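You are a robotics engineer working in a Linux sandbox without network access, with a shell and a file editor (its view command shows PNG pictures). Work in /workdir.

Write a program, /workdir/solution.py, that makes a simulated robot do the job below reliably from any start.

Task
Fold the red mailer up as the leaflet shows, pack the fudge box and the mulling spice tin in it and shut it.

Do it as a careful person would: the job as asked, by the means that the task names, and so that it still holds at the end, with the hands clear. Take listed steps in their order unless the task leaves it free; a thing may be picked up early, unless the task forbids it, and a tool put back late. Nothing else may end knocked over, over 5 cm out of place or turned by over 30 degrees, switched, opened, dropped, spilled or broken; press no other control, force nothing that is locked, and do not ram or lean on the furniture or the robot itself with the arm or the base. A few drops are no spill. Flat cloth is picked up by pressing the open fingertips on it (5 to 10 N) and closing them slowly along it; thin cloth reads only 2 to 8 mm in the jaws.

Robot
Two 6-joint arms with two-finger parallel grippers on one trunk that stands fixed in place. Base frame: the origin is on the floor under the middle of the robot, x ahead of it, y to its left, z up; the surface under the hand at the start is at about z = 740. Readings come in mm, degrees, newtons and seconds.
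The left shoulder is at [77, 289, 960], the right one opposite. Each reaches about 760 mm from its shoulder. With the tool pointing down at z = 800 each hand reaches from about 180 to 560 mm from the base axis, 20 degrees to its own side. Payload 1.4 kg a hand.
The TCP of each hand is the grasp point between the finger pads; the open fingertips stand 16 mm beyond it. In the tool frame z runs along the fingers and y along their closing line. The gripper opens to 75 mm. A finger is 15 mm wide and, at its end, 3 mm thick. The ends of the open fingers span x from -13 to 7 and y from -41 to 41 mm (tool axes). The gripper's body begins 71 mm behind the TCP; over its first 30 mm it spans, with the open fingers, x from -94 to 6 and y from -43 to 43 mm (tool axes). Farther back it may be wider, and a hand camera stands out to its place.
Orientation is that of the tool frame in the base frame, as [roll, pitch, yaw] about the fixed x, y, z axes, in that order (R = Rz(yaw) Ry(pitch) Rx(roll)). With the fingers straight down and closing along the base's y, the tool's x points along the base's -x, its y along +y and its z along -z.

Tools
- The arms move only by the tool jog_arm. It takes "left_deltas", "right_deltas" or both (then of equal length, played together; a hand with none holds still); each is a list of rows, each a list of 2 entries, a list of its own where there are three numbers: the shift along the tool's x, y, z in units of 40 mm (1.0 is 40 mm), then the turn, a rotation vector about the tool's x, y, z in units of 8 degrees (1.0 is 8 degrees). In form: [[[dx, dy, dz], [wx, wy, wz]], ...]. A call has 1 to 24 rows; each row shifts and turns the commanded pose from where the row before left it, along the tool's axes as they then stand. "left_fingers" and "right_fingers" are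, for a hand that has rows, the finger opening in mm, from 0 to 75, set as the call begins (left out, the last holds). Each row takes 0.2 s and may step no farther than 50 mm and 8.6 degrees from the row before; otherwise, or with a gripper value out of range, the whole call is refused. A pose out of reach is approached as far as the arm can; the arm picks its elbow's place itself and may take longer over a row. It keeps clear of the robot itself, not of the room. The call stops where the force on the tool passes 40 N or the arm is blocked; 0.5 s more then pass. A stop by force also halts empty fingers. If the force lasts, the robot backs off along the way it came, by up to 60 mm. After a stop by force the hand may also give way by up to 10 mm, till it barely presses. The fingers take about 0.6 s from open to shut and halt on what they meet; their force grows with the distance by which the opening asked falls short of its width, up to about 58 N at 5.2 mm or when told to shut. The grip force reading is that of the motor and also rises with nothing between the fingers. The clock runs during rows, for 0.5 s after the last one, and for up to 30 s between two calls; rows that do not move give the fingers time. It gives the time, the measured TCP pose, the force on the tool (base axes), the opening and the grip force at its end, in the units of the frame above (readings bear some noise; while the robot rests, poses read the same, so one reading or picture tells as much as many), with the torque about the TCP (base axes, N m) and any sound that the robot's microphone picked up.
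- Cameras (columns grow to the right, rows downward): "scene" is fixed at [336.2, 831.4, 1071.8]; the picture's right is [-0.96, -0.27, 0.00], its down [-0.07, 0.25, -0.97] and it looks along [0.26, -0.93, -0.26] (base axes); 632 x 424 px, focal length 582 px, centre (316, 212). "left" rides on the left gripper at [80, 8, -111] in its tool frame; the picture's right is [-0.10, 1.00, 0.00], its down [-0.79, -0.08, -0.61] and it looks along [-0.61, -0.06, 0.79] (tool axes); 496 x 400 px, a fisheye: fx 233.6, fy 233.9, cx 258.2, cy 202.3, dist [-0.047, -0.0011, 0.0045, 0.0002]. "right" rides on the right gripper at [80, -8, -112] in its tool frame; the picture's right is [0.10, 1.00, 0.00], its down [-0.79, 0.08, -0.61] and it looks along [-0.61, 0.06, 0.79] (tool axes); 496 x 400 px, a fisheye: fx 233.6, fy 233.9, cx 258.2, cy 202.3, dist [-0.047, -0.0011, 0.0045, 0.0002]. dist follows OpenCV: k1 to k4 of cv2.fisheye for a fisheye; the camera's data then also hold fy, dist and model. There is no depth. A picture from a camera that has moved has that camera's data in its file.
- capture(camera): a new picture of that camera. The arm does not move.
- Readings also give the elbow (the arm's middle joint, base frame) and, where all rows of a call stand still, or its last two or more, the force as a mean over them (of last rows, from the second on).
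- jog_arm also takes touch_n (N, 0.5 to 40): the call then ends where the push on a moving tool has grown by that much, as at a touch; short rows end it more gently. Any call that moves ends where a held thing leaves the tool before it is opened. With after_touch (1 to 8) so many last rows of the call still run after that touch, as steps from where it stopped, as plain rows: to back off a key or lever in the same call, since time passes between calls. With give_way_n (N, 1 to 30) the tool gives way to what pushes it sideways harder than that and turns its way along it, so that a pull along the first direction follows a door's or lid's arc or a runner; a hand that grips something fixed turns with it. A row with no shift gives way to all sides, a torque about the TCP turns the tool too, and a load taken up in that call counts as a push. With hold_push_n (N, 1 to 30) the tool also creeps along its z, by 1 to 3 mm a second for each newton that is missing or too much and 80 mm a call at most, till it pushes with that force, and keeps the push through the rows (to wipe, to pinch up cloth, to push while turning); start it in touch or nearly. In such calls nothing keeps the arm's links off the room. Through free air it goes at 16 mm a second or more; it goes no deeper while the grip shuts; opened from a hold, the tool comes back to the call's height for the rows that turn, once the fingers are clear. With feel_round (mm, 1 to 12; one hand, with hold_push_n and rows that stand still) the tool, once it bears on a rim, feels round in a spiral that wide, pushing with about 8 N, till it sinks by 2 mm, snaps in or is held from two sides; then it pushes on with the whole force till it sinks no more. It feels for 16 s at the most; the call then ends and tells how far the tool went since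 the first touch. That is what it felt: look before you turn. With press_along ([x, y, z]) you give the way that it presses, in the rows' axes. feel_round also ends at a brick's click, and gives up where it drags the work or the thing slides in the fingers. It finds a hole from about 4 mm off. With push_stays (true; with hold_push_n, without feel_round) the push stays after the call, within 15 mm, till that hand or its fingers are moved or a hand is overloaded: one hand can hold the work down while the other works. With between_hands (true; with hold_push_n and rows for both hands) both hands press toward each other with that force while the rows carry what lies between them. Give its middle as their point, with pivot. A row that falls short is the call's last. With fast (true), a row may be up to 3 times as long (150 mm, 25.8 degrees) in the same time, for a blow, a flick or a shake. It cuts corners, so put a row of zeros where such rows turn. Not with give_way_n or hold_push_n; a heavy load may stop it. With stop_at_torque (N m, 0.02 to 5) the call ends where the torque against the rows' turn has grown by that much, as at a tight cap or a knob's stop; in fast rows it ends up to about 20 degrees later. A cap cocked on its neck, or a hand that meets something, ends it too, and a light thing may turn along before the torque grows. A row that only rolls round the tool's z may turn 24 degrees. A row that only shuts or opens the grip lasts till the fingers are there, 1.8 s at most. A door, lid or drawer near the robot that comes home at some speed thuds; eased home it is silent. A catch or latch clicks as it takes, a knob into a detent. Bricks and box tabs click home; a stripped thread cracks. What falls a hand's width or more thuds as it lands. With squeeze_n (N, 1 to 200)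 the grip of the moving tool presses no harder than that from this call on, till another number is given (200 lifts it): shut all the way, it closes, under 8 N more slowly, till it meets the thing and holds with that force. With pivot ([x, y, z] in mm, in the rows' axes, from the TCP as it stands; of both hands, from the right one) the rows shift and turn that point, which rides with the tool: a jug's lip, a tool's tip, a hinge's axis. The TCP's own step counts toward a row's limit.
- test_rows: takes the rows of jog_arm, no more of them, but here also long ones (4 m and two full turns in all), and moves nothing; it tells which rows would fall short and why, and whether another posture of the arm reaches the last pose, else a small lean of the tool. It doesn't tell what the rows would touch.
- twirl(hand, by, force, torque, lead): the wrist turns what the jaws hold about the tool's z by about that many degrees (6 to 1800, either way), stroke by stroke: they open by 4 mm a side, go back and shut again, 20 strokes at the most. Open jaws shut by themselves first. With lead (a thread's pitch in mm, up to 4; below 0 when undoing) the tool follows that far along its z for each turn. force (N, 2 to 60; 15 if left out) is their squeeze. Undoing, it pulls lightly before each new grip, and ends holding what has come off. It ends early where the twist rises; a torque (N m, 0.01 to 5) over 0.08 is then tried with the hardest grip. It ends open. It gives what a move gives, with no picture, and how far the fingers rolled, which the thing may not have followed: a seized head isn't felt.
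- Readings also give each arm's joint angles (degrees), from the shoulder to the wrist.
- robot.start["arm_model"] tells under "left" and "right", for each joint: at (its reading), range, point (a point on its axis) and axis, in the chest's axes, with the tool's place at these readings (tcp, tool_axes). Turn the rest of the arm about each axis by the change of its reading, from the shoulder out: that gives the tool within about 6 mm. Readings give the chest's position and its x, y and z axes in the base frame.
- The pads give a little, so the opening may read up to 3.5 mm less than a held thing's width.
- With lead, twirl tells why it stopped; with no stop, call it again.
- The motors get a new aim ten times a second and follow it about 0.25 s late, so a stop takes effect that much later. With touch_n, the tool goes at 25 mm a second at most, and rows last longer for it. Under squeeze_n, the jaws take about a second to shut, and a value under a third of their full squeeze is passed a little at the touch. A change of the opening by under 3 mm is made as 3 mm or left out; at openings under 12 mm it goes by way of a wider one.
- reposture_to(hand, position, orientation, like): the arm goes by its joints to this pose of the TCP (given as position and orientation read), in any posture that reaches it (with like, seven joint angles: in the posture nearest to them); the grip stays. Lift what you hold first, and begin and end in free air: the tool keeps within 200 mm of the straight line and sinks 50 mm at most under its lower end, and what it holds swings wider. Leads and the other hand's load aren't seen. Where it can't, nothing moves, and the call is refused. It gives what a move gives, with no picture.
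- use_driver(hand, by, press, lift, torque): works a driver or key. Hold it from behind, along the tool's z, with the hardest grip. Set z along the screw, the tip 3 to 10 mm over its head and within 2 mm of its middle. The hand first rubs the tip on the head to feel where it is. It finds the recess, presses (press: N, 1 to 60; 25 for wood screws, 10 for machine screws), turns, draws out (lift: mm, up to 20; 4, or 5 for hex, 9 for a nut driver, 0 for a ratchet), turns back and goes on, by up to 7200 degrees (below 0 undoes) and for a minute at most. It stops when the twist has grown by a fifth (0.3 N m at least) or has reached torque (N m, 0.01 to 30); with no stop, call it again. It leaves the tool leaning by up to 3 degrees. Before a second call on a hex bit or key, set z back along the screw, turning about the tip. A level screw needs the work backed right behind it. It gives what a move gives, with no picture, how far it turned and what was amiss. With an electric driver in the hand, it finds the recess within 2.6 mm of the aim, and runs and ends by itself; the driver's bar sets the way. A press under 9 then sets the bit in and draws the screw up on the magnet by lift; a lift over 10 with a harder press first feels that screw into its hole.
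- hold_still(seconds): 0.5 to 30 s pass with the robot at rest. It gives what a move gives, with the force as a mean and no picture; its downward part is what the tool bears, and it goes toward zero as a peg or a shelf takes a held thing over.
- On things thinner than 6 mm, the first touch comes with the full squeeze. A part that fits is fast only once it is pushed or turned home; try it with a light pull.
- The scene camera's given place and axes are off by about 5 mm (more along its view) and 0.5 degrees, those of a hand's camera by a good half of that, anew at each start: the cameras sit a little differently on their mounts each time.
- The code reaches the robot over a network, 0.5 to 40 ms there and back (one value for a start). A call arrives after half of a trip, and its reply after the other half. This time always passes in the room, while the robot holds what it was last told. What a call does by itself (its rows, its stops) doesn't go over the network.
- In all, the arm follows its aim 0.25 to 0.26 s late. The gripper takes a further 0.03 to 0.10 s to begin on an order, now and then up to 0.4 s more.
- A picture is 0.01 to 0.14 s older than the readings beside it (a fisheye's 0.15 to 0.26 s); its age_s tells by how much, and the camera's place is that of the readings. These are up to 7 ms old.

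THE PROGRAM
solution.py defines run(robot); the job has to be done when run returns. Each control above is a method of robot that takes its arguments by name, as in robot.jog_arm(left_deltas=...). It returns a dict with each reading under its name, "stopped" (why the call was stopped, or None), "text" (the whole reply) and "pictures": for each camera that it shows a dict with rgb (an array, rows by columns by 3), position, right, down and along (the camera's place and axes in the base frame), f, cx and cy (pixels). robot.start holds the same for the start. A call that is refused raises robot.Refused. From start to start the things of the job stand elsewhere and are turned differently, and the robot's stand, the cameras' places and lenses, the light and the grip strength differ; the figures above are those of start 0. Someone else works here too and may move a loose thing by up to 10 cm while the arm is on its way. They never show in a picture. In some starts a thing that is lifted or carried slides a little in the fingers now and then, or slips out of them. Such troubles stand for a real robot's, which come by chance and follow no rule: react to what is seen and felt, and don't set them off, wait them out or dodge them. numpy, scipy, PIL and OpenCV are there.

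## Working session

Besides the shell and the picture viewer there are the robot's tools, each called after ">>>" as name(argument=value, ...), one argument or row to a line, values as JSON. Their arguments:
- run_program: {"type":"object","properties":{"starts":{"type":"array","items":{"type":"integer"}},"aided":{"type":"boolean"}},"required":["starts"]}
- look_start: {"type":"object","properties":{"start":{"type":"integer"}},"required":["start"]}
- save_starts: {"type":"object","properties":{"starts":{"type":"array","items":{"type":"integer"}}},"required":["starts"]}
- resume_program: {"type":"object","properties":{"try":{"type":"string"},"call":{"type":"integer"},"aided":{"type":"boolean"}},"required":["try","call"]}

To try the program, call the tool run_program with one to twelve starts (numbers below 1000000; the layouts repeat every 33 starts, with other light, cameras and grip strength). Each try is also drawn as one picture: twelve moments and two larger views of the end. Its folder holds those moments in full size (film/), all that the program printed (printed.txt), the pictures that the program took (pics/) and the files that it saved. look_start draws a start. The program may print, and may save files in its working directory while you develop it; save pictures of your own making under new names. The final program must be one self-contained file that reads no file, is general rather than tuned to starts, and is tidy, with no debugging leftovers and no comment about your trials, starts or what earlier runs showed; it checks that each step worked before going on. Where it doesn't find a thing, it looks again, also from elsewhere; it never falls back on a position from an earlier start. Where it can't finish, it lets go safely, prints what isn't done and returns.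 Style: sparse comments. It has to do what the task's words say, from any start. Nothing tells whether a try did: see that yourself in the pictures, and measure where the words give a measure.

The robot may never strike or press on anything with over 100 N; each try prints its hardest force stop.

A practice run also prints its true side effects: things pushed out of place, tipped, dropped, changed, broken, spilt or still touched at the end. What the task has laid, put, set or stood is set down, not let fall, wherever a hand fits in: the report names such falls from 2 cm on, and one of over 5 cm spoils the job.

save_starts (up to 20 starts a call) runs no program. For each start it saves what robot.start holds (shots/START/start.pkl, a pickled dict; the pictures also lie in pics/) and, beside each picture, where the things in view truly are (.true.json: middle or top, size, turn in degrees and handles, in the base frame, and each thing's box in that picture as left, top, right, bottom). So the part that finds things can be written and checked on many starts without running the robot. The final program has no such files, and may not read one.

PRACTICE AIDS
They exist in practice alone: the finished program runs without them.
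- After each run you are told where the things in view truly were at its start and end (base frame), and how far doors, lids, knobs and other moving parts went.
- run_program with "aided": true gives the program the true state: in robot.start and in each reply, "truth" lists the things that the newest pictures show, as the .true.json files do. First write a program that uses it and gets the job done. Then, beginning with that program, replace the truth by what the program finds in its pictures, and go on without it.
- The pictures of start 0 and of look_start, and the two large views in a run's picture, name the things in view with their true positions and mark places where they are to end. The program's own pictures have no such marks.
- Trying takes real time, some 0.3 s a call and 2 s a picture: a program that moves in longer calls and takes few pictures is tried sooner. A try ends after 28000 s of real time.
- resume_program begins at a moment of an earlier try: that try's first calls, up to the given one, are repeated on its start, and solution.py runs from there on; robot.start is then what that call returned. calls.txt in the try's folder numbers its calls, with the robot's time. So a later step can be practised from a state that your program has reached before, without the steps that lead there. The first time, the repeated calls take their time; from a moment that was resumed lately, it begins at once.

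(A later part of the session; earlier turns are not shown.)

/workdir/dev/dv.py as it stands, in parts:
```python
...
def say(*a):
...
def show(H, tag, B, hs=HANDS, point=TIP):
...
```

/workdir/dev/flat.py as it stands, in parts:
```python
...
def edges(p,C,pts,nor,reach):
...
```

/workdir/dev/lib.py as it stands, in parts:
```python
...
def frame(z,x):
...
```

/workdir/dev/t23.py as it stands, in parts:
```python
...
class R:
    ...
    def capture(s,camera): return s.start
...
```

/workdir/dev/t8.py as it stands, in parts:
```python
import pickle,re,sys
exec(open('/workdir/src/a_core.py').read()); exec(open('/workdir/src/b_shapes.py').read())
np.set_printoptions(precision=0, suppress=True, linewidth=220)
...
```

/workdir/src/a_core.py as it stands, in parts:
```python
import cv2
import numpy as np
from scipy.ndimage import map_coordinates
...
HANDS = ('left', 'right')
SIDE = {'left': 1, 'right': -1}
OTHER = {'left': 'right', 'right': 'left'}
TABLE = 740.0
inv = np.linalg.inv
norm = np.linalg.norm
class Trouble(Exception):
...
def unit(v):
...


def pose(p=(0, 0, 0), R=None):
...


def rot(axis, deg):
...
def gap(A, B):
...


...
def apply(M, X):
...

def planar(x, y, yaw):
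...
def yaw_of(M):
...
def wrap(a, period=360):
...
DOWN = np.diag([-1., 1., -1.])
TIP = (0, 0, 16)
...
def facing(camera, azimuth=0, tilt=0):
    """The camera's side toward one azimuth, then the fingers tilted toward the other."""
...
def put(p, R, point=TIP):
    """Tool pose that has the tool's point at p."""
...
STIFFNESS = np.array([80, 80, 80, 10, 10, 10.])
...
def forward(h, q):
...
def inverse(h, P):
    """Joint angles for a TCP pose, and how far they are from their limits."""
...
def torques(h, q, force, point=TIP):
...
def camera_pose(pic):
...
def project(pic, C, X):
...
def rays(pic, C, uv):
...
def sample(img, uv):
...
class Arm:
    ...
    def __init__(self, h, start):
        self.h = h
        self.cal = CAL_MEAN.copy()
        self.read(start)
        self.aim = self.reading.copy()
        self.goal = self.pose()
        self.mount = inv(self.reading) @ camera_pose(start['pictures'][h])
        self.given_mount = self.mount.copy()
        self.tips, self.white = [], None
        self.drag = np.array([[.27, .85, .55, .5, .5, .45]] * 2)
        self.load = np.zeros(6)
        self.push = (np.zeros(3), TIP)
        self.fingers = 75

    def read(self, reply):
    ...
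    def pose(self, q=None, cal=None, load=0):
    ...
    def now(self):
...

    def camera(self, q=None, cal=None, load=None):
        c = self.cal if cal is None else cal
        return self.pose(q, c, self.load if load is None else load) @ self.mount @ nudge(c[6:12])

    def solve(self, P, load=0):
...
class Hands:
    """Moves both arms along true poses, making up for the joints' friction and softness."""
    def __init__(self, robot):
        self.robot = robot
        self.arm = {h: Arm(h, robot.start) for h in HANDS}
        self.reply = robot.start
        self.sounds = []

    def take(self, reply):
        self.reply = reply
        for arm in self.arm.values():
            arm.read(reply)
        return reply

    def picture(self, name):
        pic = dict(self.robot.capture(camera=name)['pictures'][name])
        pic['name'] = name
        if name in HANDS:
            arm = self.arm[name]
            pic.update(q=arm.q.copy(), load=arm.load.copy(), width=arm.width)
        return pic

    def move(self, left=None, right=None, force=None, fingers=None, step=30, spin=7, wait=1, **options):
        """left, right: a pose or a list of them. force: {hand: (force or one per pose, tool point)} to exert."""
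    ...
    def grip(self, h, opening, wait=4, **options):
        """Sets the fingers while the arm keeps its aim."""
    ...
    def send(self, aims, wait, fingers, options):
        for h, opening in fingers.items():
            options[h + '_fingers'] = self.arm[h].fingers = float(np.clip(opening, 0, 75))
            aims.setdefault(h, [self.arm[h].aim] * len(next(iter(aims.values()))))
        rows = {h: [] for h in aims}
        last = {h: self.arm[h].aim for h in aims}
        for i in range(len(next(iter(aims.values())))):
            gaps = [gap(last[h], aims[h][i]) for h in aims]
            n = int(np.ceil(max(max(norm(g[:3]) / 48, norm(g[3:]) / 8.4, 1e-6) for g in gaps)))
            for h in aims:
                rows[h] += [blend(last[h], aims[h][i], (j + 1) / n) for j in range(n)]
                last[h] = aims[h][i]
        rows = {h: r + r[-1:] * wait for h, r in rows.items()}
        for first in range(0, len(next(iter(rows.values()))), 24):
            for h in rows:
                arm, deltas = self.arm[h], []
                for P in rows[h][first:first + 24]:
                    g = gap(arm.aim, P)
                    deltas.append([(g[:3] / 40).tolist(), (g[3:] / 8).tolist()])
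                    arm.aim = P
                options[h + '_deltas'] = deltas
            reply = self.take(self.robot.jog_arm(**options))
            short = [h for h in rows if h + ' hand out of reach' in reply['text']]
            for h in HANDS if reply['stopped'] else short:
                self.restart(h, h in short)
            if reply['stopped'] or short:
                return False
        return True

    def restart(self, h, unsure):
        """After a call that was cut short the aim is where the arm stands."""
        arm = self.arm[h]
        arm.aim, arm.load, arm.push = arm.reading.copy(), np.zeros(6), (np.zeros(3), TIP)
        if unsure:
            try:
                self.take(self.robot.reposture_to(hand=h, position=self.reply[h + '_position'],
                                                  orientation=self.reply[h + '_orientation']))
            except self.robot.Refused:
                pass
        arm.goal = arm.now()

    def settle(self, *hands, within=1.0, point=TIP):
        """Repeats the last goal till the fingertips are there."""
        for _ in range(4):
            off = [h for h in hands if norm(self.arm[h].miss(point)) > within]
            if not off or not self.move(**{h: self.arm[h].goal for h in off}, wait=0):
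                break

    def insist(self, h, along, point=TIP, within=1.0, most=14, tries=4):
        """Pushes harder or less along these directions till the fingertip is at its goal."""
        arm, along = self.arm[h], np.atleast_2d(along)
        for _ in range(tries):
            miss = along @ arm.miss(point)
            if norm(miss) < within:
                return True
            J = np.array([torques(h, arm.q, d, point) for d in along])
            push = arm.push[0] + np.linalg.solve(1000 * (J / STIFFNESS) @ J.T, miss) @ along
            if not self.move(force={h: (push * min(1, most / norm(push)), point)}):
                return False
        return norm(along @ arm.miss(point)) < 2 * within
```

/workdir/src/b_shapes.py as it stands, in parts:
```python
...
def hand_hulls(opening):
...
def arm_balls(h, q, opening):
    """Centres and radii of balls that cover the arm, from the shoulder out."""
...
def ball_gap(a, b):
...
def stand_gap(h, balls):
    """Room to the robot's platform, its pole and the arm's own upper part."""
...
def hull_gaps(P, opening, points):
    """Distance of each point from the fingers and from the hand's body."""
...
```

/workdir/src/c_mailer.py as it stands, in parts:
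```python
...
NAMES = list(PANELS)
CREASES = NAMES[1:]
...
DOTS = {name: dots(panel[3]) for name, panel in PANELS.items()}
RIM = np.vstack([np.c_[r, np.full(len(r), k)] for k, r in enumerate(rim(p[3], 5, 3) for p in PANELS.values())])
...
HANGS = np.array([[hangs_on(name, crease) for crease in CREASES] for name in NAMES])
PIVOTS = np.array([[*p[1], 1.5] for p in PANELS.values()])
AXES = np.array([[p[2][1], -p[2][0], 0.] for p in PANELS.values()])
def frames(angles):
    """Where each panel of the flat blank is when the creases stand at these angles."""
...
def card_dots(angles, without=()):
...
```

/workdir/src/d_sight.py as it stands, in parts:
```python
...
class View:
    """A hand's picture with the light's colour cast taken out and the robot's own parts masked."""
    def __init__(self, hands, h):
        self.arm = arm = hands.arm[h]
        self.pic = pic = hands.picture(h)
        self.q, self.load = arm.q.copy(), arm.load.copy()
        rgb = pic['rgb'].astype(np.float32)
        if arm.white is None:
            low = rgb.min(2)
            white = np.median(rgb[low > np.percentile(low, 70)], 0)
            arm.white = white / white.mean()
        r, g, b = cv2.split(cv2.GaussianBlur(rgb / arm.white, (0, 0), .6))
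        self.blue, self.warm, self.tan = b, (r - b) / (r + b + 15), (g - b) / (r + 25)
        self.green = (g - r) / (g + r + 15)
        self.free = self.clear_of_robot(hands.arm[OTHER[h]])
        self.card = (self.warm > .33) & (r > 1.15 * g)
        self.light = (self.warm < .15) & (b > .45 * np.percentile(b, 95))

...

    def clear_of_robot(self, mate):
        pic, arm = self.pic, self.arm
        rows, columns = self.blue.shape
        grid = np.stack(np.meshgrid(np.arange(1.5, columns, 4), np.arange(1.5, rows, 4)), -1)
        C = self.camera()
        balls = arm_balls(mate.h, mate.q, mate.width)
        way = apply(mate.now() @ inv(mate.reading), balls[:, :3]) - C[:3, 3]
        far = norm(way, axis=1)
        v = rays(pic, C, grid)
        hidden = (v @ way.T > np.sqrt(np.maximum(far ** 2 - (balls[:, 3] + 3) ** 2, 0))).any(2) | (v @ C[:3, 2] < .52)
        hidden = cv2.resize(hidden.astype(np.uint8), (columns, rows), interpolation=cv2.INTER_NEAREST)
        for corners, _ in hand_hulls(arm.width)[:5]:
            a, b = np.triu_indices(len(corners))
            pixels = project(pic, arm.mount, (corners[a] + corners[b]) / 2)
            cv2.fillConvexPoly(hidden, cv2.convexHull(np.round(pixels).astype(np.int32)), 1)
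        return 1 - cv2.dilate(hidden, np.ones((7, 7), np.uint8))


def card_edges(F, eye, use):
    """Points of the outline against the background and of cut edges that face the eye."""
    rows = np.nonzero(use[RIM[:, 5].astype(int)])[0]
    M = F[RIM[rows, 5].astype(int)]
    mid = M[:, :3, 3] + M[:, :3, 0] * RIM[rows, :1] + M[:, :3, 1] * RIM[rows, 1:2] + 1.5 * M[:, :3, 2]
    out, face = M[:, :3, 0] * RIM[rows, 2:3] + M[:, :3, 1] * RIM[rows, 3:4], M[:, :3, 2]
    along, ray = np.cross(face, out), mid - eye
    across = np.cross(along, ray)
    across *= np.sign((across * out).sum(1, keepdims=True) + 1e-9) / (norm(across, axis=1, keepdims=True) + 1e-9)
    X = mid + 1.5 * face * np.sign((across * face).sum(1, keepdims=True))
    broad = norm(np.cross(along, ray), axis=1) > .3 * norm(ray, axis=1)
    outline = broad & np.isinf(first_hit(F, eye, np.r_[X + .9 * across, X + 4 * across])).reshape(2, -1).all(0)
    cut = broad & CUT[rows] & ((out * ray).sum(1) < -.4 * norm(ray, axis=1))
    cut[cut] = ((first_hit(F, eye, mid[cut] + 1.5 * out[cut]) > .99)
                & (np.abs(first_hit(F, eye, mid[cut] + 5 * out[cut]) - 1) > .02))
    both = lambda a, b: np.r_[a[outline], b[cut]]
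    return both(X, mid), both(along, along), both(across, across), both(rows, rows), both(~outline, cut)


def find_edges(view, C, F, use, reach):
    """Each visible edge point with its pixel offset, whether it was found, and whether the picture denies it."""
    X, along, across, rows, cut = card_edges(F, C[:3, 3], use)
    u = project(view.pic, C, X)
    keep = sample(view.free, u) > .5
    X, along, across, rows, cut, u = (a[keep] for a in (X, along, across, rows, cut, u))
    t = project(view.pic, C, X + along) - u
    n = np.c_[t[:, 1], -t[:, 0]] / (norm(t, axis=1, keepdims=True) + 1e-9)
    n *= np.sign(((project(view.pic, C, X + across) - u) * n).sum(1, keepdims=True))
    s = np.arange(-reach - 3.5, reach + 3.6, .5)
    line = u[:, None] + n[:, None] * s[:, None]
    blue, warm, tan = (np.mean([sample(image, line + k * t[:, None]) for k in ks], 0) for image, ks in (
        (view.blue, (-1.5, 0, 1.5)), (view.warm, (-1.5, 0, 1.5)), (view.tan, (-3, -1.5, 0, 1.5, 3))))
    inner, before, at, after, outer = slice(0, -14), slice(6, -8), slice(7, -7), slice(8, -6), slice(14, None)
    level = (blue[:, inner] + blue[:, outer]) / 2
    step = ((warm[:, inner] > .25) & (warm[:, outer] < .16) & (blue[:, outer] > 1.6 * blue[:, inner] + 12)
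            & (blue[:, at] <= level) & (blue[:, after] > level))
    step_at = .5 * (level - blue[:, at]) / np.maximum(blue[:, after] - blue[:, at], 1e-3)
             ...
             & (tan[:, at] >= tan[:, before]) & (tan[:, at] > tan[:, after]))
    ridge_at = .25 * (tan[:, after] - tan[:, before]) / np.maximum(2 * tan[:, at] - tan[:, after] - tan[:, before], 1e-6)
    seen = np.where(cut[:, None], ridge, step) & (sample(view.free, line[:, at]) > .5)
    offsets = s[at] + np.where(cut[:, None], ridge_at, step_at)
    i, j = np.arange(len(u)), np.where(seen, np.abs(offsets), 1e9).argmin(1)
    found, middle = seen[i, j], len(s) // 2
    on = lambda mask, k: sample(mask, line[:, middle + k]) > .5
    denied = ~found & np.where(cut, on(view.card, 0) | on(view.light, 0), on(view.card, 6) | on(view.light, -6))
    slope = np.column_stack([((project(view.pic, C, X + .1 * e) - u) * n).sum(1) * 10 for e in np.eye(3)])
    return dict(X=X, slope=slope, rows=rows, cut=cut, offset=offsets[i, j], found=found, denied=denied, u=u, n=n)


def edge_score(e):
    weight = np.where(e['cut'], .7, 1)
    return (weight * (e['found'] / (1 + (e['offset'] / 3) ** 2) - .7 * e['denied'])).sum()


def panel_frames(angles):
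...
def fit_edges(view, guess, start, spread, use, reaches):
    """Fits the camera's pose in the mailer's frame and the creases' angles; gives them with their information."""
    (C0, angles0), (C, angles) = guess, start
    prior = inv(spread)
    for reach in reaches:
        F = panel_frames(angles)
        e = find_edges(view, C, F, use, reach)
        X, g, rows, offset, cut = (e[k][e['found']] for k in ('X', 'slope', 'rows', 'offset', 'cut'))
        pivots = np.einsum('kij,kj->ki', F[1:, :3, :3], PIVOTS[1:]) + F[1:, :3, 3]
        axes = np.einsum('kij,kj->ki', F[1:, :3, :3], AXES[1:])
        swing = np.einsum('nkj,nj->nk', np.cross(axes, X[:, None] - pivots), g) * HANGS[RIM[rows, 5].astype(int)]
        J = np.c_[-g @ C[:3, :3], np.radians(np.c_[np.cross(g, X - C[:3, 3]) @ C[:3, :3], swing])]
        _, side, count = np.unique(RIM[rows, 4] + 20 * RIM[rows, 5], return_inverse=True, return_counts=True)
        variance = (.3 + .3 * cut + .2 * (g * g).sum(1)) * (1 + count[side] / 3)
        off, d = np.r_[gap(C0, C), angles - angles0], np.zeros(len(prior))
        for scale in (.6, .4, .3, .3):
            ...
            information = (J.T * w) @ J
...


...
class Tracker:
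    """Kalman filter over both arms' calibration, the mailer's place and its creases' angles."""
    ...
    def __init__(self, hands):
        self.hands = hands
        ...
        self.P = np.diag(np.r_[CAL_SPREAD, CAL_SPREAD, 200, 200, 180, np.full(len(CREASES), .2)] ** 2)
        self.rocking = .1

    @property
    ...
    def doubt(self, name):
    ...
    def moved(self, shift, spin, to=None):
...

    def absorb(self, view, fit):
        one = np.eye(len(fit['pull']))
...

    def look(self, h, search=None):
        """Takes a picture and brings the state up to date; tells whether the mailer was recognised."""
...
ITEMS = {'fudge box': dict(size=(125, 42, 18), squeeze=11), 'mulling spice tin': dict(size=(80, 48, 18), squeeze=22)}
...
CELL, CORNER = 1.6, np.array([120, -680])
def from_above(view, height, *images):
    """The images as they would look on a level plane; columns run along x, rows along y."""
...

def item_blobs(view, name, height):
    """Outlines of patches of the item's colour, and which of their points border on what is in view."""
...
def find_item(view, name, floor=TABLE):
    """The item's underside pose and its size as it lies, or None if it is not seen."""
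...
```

```bash
cd /workdir; rm src/f_skills.py; python3 - <<'E'
s=open('src/a_core.py').read()
s=s.replace("""            for h in HANDS if reply['stopped'] else short:
                self.restart(h, h in short)
            if reply['stopped'] or short:
                return False
""","""            if reply['stopped'] or short:
                for h in HANDS if reply['stopped'] else short:
                    self.restart(h)
                return False
""")
i=s.index("    def restart("); j=s.index("    def settle(")
s=s[:i]+'''    def restart(self, h):
        """After a call that was cut short the aim is set anew to where the arm stands."""
        arm = self.arm[h]
        arm.aim, arm.load, arm.push = arm.reading.copy(), np.zeros(6), (np.zeros(3), TIP)
        with suppress(self.robot.Refused):
            self.take(self.robot.reposture_to(hand=h, position=self.reply[h + '_position'],
                                              orientation=self.reply[h + '_orientation']))
        arm.goal = arm.now()

'''+s[j:]
s=s.replace("import cv2\n","from contextlib import suppress\nfrom itertools import product\n\nimport cv2\n")
s=s.replace("        self.sounds = []\n","        self.clicks = 0\n")
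s=s.replace("        self.reply = reply\n        for arm","        self.reply = reply\n        self.clicks += reply['text'].count('click')\n        for arm")
s=s.replace("""        pic = dict(self.robot.capture(camera=name)['pictures'][name])
        pic['name'] = name
        if name in HANDS:
            arm = self.arm[name]
            pic.update(q=arm.q.copy(), load=arm.load.copy(), width=arm.width)
        return pic
""","""        return self.robot.capture(camera=name)['pictures'][name]
""")
s=s.replace("""            J = np.array([torques(h, arm.q, d, point) for d in along])
            push = arm.push[0] + np.linalg.solve(1000 * (J / STIFFNESS) @ J.T, miss) @ along
""","""            push = arm.push[0] + np.linalg.solve(along @ arm.softness(point) @ along.T, miss) @ along
""")
s=s.replace("""    def camera(self, q=None""","""    def softness(self, point=TIP):
        \"\"\"Millimetres that the point gives for each newton.\"\"\"
        J = np.array([torques(self.h, self.q, d, point) for d in np.eye(3)])
        return 1000 * (J / STIFFNESS) @ J.T

    def camera(self, q=None""")
s=s.replace("""        self.mount = inv(self.reading) @ camera_pose(start['pictures'][h])
""","""        self.lens = start['pictures'][h]
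        self.mount = inv(self.reading) @ camera_pose(self.lens)
""")
open('src/a_core.py','w').write(s)

s=open('src/d_sight.py').read()
i=s.index("    def clear_of_robot("); j=s.index("def card_edges(")
s=s[:i].rstrip()+'''


def clear_of_robot(C, arm, mate):
    """The pixels that show neither the camera's own hand nor the other arm."""
    rows, columns = arm.lens['rgb'].shape[:2]
    v = rays(arm.lens, C, np.stack(np.meshgrid(np.arange(3.5, columns, 8), np.arange(3.5, rows, 8)), -1))
    balls = arm_balls(mate.h, mate.q, mate.width)
    way = apply(mate.now() @ inv(mate.reading), balls[:, :3]) - C[:3, 3]
    hidden = (v @ way.T > np.sqrt(np.maximum((way ** 2).sum(1) - (balls[:, 3] + 4) ** 2, 0))).any(2) | (v @ C[:3, 2] < .52)
    hidden = cv2.resize(hidden.astype(np.uint8), (columns, rows), interpolation=cv2.INTER_NEAREST)
    for corners, _ in hand_hulls(arm.width)[:5]:
        a, b = np.triu_indices(len(corners))
        pixels = project(arm.lens, arm.mount, (corners[a] + corners[b]) / 2)
        cv2.fillConvexPoly(hidden, cv2.convexHull(np.round(pixels).astype(np.int32)), 1)
    return 1 - cv2.dilate(hidden, np.ones((7, 7), np.uint8))


'''+s[j:]
s=s.replace("self.free = self.clear_of_robot(hands.arm[OTHER[h]])","self.free = clear_of_robot(self.camera(), arm, hands.arm[OTHER[h]])")
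i=s.index("def find_edges("); j=s.index("    s = np.arange(-reach")
s=s[:i]+'''def edges_in_view(lens, free, C, F, use):
    """The edge points that a camera has in view, with their pixels, ways along and across, and pixels per mm."""
    X, along, across, rows, cut = card_edges(F, C[:3, 3], use)
    u = project(lens, C, X)
    keep = sample(free, u) > .5
    X, along, across, rows, cut, u = (a[keep] for a in (X, along, across, rows, cut, u))
    t = project(lens, C, X + along) - u
    n = np.c_[t[:, 1], -t[:, 0]] / (norm(t, axis=1, keepdims=True) + 1e-9)
    n *= np.sign(((project(lens, C, X + across) - u) * n).sum(1, keepdims=True))
    slope = np.column_stack([((project(lens, C, X + .1 * e) - u) * n).sum(1) * 10 for e in np.eye(3)])
    return dict(X=X, rows=rows, cut=cut, u=u, t=t, n=n, slope=slope)


def edge_jacobian(e, chosen, C, F):
    """How the chosen points move across their edges with the camera and the creases, and their variance."""
    X, g, rows, cut = (e[k][chosen] for k in ('X', 'slope', 'rows', 'cut'))
    pivots = np.einsum('kij,kj->ki', F[1:, :3, :3], PIVOTS[1:]) + F[1:, :3, 3]
    axes = np.einsum('kij,kj->ki', F[1:, :3, :3], AXES[1:])
    swing = np.einsum('nkj,nj->nk', np.cross(axes, X[:, None] - pivots), g) * HANGS[RIM[rows, 5].astype(int)]
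    _, side, count = np.unique(RIM[rows, 4] + 20 * RIM[rows, 5], return_inverse=True, return_counts=True)
    return (np.c_[-g @ C[:3, :3], np.radians(np.c_[np.cross(g, X - C[:3, 3]) @ C[:3, :3], swing])],
            (.3 + .3 * cut + .2 * (g * g).sum(1)) * (1 + count[side] / 3))


def find_edges(view, C, F, use, reach):
    """Adds to each edge point its pixel offset, whether it was found, and whether the picture denies it."""
    e = edges_in_view(view.pic, view.free, C, F, use)
    u, t, n, cut = e['u'], e['t'], e['n'], e['cut']
'''+s[j:]
i=s.index("    slope = np.column_stack([((project(view.pic"); j=s.index("def edge_score")
s=s[:i]+"    return dict(e, offset=offsets[i, j], found=found, denied=denied)\n\n\n"+s[j:]
i=s.index("        X, g, rows, offset, cut = "); j=s.index("        off, d = np.r_[gap(C0, C)")
s=s[:i]+"        (J, variance), offset = edge_jacobian(e, e['found'], C, F), e['offset'][e['found']]\n"+s[j:]
s=s.replace('''    def absorb(self''','''    def promise(self, h, P, names):
        """The largest doubt about these creases that a look from this hand pose would leave."""
        arm, F = self.hands.arm[h], panel_frames(self.x[self.ANGLES])
        W = P @ arm.mount
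        C = inv(self.B) @ W
        e = edges_in_view(arm.lens, clear_of_robot(W, arm, self.hands.arm[OTHER[h]]), C, F, np.ones(len(NAMES), bool))
        ray = rays(arm.lens, W, e['u'])
        on_light = W[0, 3] + ray[:, 0] * (W[2, 3] - TABLE) / np.maximum(-ray[:, 2], 1e-3) > self.table_edge + 15
        J, variance = edge_jacobian(e, on_light | e['cut'], C, F)
        prior = np.diag(np.r_[[4] * 3, [1] * 3, np.sqrt(np.diag(self.P)[self.ANGLES]) + .3] ** -2)
        doubts = np.sqrt(np.diag(inv(prior + (J.T / (variance * (1 + 2 * e['cut'][on_light | e['cut']]))) @ J)))
        return max([norm(doubts[:3])] + [doubts[6 + CREASES.index(name)] for name in names])

    def absorb(self''')
s=s.replace("        self.rocking = .1\n","        self.rocking, self.table_edge = .1, 290\n")
s=s.replace('''def item_blobs(''','''def near_edge(view):
    """The x at which the table begins, or None if the picture does not show it."""
    card, light, free = (image[150:-150] for image in from_above(view, TABLE, view.card, view.light, view.free))
    seen = (free > .99) & (card < .5)
    share = ((light > .5) & seen).sum(0)[:140] / np.maximum(seen.sum(0)[:140], 1)
    known = seen.sum(0)[:140] > 60
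    off = np.nonzero(known & (share < .6))[0]
    if known[60:].all():
        return CORNER[0] + CELL * (off.max() + 4 if len(off) else known.argmax())


def item_blobs(''')
open('src/d_sight.py','w').write(s)
E
cat > src/e_motion.py <<'E'


# ---------------------------------------------------------------- getting about

UP = np.array([0, 0, 1.])
REST = {h: pose([290, 370 * SIDE[h], 930], DOWN) for h in HANDS}


def raised(P, dz):
    return pose([0, 0, dz]) @ P


def backed(P, by):
    return P @ pose([0, 0, -by])


def tilted(camera, x=0, y=0):
    """The camera's side toward an azimuth, the fingers tilted by so many degrees toward x and y."""
    return facing(camera, np.degrees(np.arctan2(y, x)), np.hypot(x, y))


def mirrored(s, p, way, point=TIP):
    """A pose given for the mailer's right side, on the side s."""
    camera, x, y = way
    return put([s * p[0], p[1], p[2]], tilted(camera if s > 0 else 180 - camera, s * x, y), point)


def bearing(h, p):
    d = np.asarray(p)[:2] - [60, 300 * SIDE[h]]
    return np.degrees(np.arctan2(d[1], d[0])), norm(d)


def joint_way(h, poses, fine):
    """Poses between these, turning joint by joint while the fingertips go straight."""
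    way, qs = [], [inverse(h, P)[0] for P in poses]
    for a, b, P, Q in zip(qs, qs[1:], poses, poses[1:]):
        n = int(max(norm(gap(P, Q)[:3]), 5 * np.abs(b - a).max()) / fine) + 1
        for t in np.arange(1, n) / n:
            J = forward(h, a + (b - a) * t)
            J[:3, 3] += apply(P, TIP) * (1 - t) + apply(Q, TIP) * t - apply(J, TIP)
            way.append(J)
        way.append(Q)
    return way


class Mover:
    """Moves the hands about the mailer and looks at it."""

    def __init__(self, robot):
        self.hands = Hands(robot)
        self.eye = Tracker(self.hands)
        self.lying = {}

    B = property(lambda self: self.eye.B)
    angles = property(lambda self: self.eye.angles)

    def panel(self, name, **angles):
        return frames({**self.angles, **{k.replace('_', ' '): v for k, v in angles.items()}})[name]

    def obstacles(self):
        points = [apply(self.B, card_dots(self.angles))]
        for item in self.lying.values():
            a, b, c = item['size']
            points.append(apply(item['pose'], list(product(np.linspace(-a, a, 12) / 2, np.linspace(-b, b, 5) / 2, [c]))))
        return np.vstack(points)

    def room(self, h, P, opening, points):
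        """Least room, in mm or thirds of a degree, that the arm has in this pose."""
        mate = self.hands.arm[OTHER[h]]
        q, margin = inverse(h, P)
        balls = arm_balls(h, q, opening)
        few, near = points[::6], points[norm(points - apply(P, [0, 0, -90]), axis=1) < 190]
        return min(3 * margin, stand_gap(h, balls) + 8, ball_gap(balls, arm_balls(mate.h, mate.q, mate.width)) + 4,
                   min(apply(P, corners)[:, 2].min() for corners, _ in hand_hulls(opening)) - TABLE,
                   np.min(hull_gaps(P, opening, near), initial=60), ball_gap(balls[6:16], np.c_[few, np.zeros(len(few))]))

    def travel(self, h, goal, opening=None, want=18):
        """Takes the hand through free air to a pose in the base frame."""
        arm, points = self.hands.arm[h], self.obstacles()
        start, wide = arm.goal, max(arm.width, opening or 0)
        ends = [(apply(P, TIP), self.room(h, P, wide, points) - 1) for P in (start, goal)]

        def lack(route, worst):
            most, skip = 0, 0
            for P in joint_way(h, [start, *route, goal], 12):
                if (skip := skip - 1) < 0:
                    need = min([want] + [room + .15 * norm(apply(P, TIP) - p) for p, room in ends])
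                    spare = self.room(h, P, wide, points) - need
                    most, skip = max(most, -spare), spare // 16
                    if most >= worst:
                        break
            return most

        lift = lambda P, z: raised(P, max(0, TABLE + z - P[2, 3]))
        outs = lambda P: [[], [backed(P, 70)], [lift(P, 110)], [lift(P, 180)], [lift(backed(P, 70), 150)],
                          [backed(P, 70), lift(backed(P, 120), 220)], [lift(backed(P, 70), 290)]]
        routes = [a + middle + b[::-1] for middle in ([], [REST[h]], [raised(REST[h], 80)])
                  for a, b in product(outs(start), outs(goal))]
        length = lambda route: sum(norm(gap(P, Q) * [1, 1, 1, 2, 2, 2]) for P, Q in zip([start, *route], [*route, goal]))
        least, best = np.inf, None
        for route in sorted(routes, key=length):
            if (lacking := lack(route, least)) < least:
                least, best = lacking, route
            if least < 1.5:
                break
        if least > 1.5 or ends[1][1] < 6: say('travel', h, 'lack', round(least), 'ends', round(ends[0][1]), round(ends[1][1])) #dev
        if least > want - 2:
            raise Trouble('the %s hand finds no clear way' % h)
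        if not self.hands.move(**{h: joint_way(h, [start, *best, goal], 38)}, step=45, spin=8.3, squeeze_n=200,
                               fingers={} if opening is None else {h: opening}):
            raise Trouble('the %s hand was stopped on its way' % h)

    def reach(self, h, P, opening=None):
        self.travel(h, self.B @ P, opening)

    def rest(self, *hands):
        for h in hands:
            self.travel(h, REST[h])

    def go(self, h, poses, force=None, point=TIP, opening=None, **options):
        """Moves one hand; poses and forces are in the mailer's frame."""
        poses = [self.B @ P for P in (poses if isinstance(poses, list) else [poses])]
        if force is not None:
            options['force'] = {h: (np.asarray(force, float) @ self.B[:3, :3].T, point)}
        if opening is not None:
            options['fingers'] = {h: opening}
        return self.hands.move(**{h: poses}, **options)

    def at(self, h):
        return inv(self.B) @ self.hands.arm[h].now()

    def aim(self, h):
        return inv(self.B) @ self.hands.arm[h].goal

    def approach(self, h, P, opening):
        """Goes to a pose near the work and takes its bearings from there."""
        for _ in range(3):
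            self.reach(h, P, opening)
            if not self.eye.look(h):
                self.inspect(h)
            elif norm(gap(self.aim(h), P)[:3]) < 12:
                return
        self.reach(h, P, opening)

    def viewpoints(self, h, names):
        F, points, arm = frames(self.angles), self.obstacles(), self.hands.arm[h]
        target = apply(self.B, np.mean([apply(F[name], DOTS[name]).mean(0) for name in ('base', *names, *names)], 0))
        azimuth, views = bearing(h, target)[0], []
        for tilt, aside, camera, far in product((15, 35, 55), (-55, -15, 25, 65), (-70, 0, 70), (110, 190)):
            P = put(target, facing(azimuth + 180 + camera, azimuth - SIDE[h] * aside, tilt), (20, 0, far))
            if apply(P, [0, 0, -150])[0] < 520 and self.room(h, P, arm.width, points) > 24:
                views.append((self.eye.promise(h, P, names) + norm(gap(arm.goal, P) * [1, 1, 1, 2, 2, 2]) / 600, P))
        return [P for _, P in sorted(views, key=lambda view: view[0])]

    def inspect(self, h, search=None, within=2.5):
        """Looks, from one place after another, till the mailer is found and the creases' angles are known."""
        search, tried = dict(search or {}), []
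        for _ in range(4):
            for P in self.viewpoints(h, search):
                if all(norm(gap(P, Q) * [1, 1, 1, 2, 2, 2]) > 90 for Q in tried):
                    tried.append(P)
                    with suppress(Trouble):
                        self.travel(h, P)
                        break
            if self.eye.look(h, search):
                search = {name: span for name, span in search.items() if self.eye.doubt(name) > within}
                if not search:
                    return
        raise Trouble('the %s cannot be made out' % ' and '.join(search or ['mailer']))
E
cat > src/f_items.py <<'E'


# ---------------------------------------------------------------- the loose things

WORK_BLANK = planar(385, -165, 5)
DRAG_SPOTS = [(s * x, y) for s in (-1, 1) for x, y in ((114, -86), (114, 86), (106, 185), (190, 0))]
MIDDLE = np.array([0, 45, 3.])


def stroke(h, points, camera, edge):
    """Poses that take the fingertip through these points, as far as the table and the arm's room go."""
    poses, balls = [], []
    for p in points:
        azimuth, far = bearing(h, p)
        P = put(p, facing(azimuth + 180 + camera, azimuth, np.clip((far - 420) / 3.5, 0, 40)))
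        q, margin = inverse(h, P)
        b = arm_balls(h, q, 0)
        if margin < 8 or stand_gap(h, b) < 15 or p[0] < edge + 15:
            break
        poses.append(P)
        balls.append(b)
    return poses, balls


class Clearer(Mover):
    """Finds the things on the table and lays them out for the work."""

    def __init__(self, robot):
        super().__init__(robot)
        self.edges, self.hand_for = [], {}

    def glance(self, h):
        found = self.eye.look(h)
        view = self.eye.view
        if found and (edge := near_edge(view)) is not None:
            self.edges.append(edge)
            self.eye.table_edge = np.median(self.edges)
        for name in ITEMS:
            item = find_item(view, name)
            if item and item['error'] < self.lying.get(name, {'error': 9})['error'] + .3:
                self.lying[name] = item
        return found

    def outlook(self, h, y=250):
        return put([340, SIDE[h] * y, TABLE + 170], facing(180, 0, 30))

    def survey(self):
        """Finds everything, and learns from the blank where the hands truly are."""
        for h in HANDS:
            self.glance(h)
        self.rest(*HANDS)
        for h in HANDS:
            target = np.clip(apply(self.B, MIDDLE), [330, -150, 0], [450, 150, 999])
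            azimuth = bearing(h, target)[0]
            for camera, aside, tilt, far in ((70, 0, 15, 120), (0, 60, 40, 130), (-70, -30, 30, 110)):
                P = put(target, facing(azimuth + 180 + SIDE[h] * camera, azimuth - SIDE[h] * aside, tilt), (20, 0, far))
                if self.room(h, P, 75, self.obstacles()) > 30:
                    self.travel(h, P, 75)
                    self.glance(h)
            self.travel(h, self.outlook(h), 75)
            self.glance(h)
        if self.eye.P[62, 62] > 3 ** 2:
            raise Trouble('the mailer is not found')
        for name in ITEMS:
            if name not in self.lying:
                self.seek(name)
        self.hand_for = dict(zip(sorted(ITEMS, key=lambda name: -self.lying[name]['pose'][1, 3]), HANDS))

    def seek(self, name):
        """Looks for a thing from one place after another."""
        self.lying.pop(name, None)
        hands = sorted(HANDS, key=lambda h: h != self.hand_for.get(name))
        for (x, y, tilt), h in product(((340, 250, 30), (300, 420, 5), (300, 150, 5), (400, 420, 35), (400, 130, 35)), hands):
            P = put([x, SIDE[h] * y, TABLE + 170], facing(180, 0, tilt))
            if self.room(h, P, 75, self.obstacles()) > 24:
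                self.travel(h, P, 75)
                if item := find_item(View(self.hands, h), name):
                    self.lying[name] = item
                    return
        raise Trouble('the %s is not found' % name)

    def grasp_for(self, h, item):
        """The most upright grasp across the thing for which the arm has room, in the thing's frame."""
        points, best = self.obstacles(), (0, None)
        points = points[points[:, 2] > item['pose'][2, 3] + item['size'][2] + 3]
        points = np.r_[points, np.zeros((1, 3))]
        for camera, along, across in product((0, 180), (0, 12, -12, 24, -24, 36, -36), (0, 7, -7)):
            G = put([0, 0, max(4 + abs(along) / 12 + abs(across) / 3, item['size'][2] - 22)], tilted(camera, along, across))
            room = min(self.room(h, raised(item['pose'] @ G, z), 75, points) for z in (25, 60))
            merit = min(room, 24) - abs(along) / 4 - abs(across) / 2
            if room > 15 and inverse(h, item['pose'] @ G)[1] > 5 and merit > best[0]:
                best = merit, G
        return best[1]

    def close_look(self, h, name, P):
        """Tells whether the thing still lies where it was thought to."""
        self.travel(h, P, 75)
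        was = self.lying[name]['pose']
        item = find_item(View(self.hands, h), name, was[2, 3])
        report_item(self, name, item) #dev
        if not item:
            self.seek(name)
            return False
        self.lying[name] = item
        item['pose'] = item['pose'] @ pose(R=rot('z', 180 * (abs(wrap(yaw_of(item['pose']) - yaw_of(was))) > 90)))
        return norm(gap(was, item['pose'])[:2]) < 20 and abs(gap(was, item['pose'])[5]) < 15

    def rake(self, h, name):
        """Draws a thing that lies too far for a grasp nearer with the fingertips."""
        azimuth = bearing(h, self.lying[name]['pose'][:3, 3])[0]
        R, out = facing(azimuth + 180, azimuth, 42), rot('z', azimuth)[:, 0]
        if not self.close_look(h, name, put(self.lying[name]['pose'][:3, 3] + 60 * UP - 20 * out, R)):
            return
        item = self.lying[name]
        depth = np.abs(out @ item['pose'][:3, :2]) @ item['size'][:2] / 2
        P = put(item['pose'][:3, 3] + out * (depth + 24) + 8 * UP, R)
        self.hands.move(**{h: [raised(P, 35), P]}, fingers={h: 36}, step=20)
        self.hands.move(**{h: pose(-out * 125) @ P}, step=14)
        self.hands.move(**{h: raised(pose(-out * 115) @ P, 55)})
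        item['pose'] = pose(-out * 110) @ item['pose']

    def holds(self, h, width):
        return abs(self.hands.arm[h].width - width + 1) < 4.5

    def pick(self, h, name):
        """Takes hold of a thing; gives the grasp in its frame and the thing."""
        for _ in range(9):
            G = self.grasp_for(h, self.lying[name])
            if G is None:
                self.rake(h, name)
            elif self.close_look(h, name, raised(self.lying[name]['pose'] @ G, 60)):
                item = self.lying[name]
                P = item['pose'] @ G
                self.hands.move(**{h: [raised(P, 28), P]}, fingers={h: item['size'][1] + 27}, step=16)
                self.hands.settle(h, within=2)
                self.hands.grip(h, 0, wait=9, squeeze_n=ITEMS[name]['squeeze'])
                show(self, 'picked', [h]) #dev
                if self.holds(h, item['size'][1]):
                    return G, self.lying.pop(name)
                self.hands.grip(h, 75, squeeze_n=200)
                self.hands.move(**{h: raised(P, 60)})
        raise Trouble('the %s cannot be picked up' % name)

    def set_aside(self, name):
        """Lays a thing at the side of the table, clear of the folding."""
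        h, card = self.hand_for[name], apply(self.B, card_dots({}))[:, :2]
        spot = next((np.array([400, SIDE[h] * y]) for y in (480, 510, 540) if norm(card - [400, SIDE[h] * y], axis=1).min() > 80),
                    np.array([400, SIDE[h] * 560]))
        for _ in range(4):
            G, item = self.pick(h, name)
            start = item['pose']
            goal = max((planar(*spot, yaw) for yaw in (0, 180)), key=lambda M: inverse(h, M @ G)[1])
            way = joint_way(h, [raised(start @ G, 12), raised(goal @ G, 12)], 30)
            if self.hands.move(**{h: [raised(start @ G, 12), *way]}) and self.holds(h, item['size'][1]):
                self.hands.move(**{h: raised(goal @ G, -1)}, step=7)
            self.hands.grip(h, 75, squeeze_n=200)
            self.lying[name] = dict(item, pose=self.hands.arm[h].now() @ inv(G))
            self.lying[name]['pose'] = planar(*self.lying[name]['pose'][:2, 3], yaw_of(self.lying[name]['pose']))
            P = raised(self.hands.arm[h].goal, 60)
            self.hands.move(**{h: P})
            self.close_look(h, name, P)
            if norm(self.lying[name]['pose'][:2, 3] - spot) < 35:
                return self.rest(h)
        raise Trouble('the %s cannot be set aside' % name)

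    def drag(self, goal, press=8):
        """Drags the flat blank toward a pose under two fingertips."""
        hands, B = self.hands, self.B
        by, middle = wrap(yaw_of(goal) - yaw_of(B)), apply(B, MIDDLE)
        shift = apply(goal, MIDDLE) - middle
        count = int(max(norm(shift) / 25, abs(by) / 8)) + 1
        course = [pose(middle + shift * t, rot('z', by * t)) @ pose(-middle) @ B for t in np.arange(count + 1) / count]
        ways = {h: [] for h in HANDS}
        for h, spot in product(HANDS, DRAG_SPOTS):
            points = [apply(M, (*spot, 3)) for M in course]
            poses, balls = max((stroke(h, points, a, self.eye.table_edge) for a in (0, -50, 50, -100, 100)),
                               key=lambda option: len(option[0]))
            ways[h].append((np.array(spot), poses, balls))
        plans = []
        for (a, left, left_balls), (b, right, right_balls) in product(ways['left'], ways['right']):
            n = 0
            while n < min(len(left), len(right)) and norm(a - b) > 200 and ball_gap(left_balls[n], right_balls[n]) > 30:
                n += 1
            plans.append((n - norm((a + b) / 2 - MIDDLE[:2]) / 60 + norm(a - b) / 1000 - 99 * (n < 2), dict(left=left[:n], right=right[:n]), a, b))
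        merit, way, a, b = max(plans, key=lambda plan: plan[0])
        say('drag', a, b, len(way['left']), 'of', count + 1) #dev
        if merit < -50:
            raise Trouble('the blank cannot be moved')
        for h in HANDS:
            with suppress(Trouble):
                self.travel(h, raised(way[h][0], 45), 0)
        if any(norm(gap(hands.arm[h].goal, raised(way[h][0], 45))) > 1 for h in HANDS):
            self.rest(*HANDS)
            for h in HANDS:
                self.travel(h, raised(way[h][0], 45), 0)
        if not self.eye.look('right') or norm(gap(B, self.B)[:2]) > 15:
            return
        hands.move(**{h: [raised(w[0], 8), raised(w[0], -1)] for h, w in way.items()}, step=12, wait=0)
        hands.move(force={h: (-press * UP, TIP) for h in way})
        pushes = {h: (press * (.55 * np.array([unit(apply(Q, TIP) - apply(P, TIP)) for P, Q in zip(w, w[1:])]) - UP), TIP)
                  for h, w in way.items()}
        hands.move(**{h: w[1:] for h, w in way.items()}, force=pushes, step=15)
        self.eye.moved(14, 6, course[len(way['left']) - 1])
        hands.move(**{h: [raised(hands.arm[h].now(), z) for z in (3, 40, 100)] for h in way})
        if not self.eye.look('right') | self.eye.look('left'):
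            self.rest('left')
            self.inspect('right')

    def lay_out_blank(self):
        """Draws the blank clear of whatever stands behind it, turns it there and slides it to the working place."""
        for _ in range(12):
            off, middle = gap(self.B, WORK_BLANK), apply(self.B, MIDDLE)
            if norm(off[:2]) < 14 and abs(off[5]) < 6:
                return self.rest('left')
            if abs(off[5]) < 25:
                self.drag(WORK_BLANK)
            else:
                yaw = yaw_of(self.B) if middle[0] > 400 else yaw_of(WORK_BLANK)
                self.drag(planar(365, -90, yaw) @ pose(-MIDDLE * [1, 1, 0]))
        raise Trouble('the blank does not get to the working place')
E
```

```text
(no output)
```

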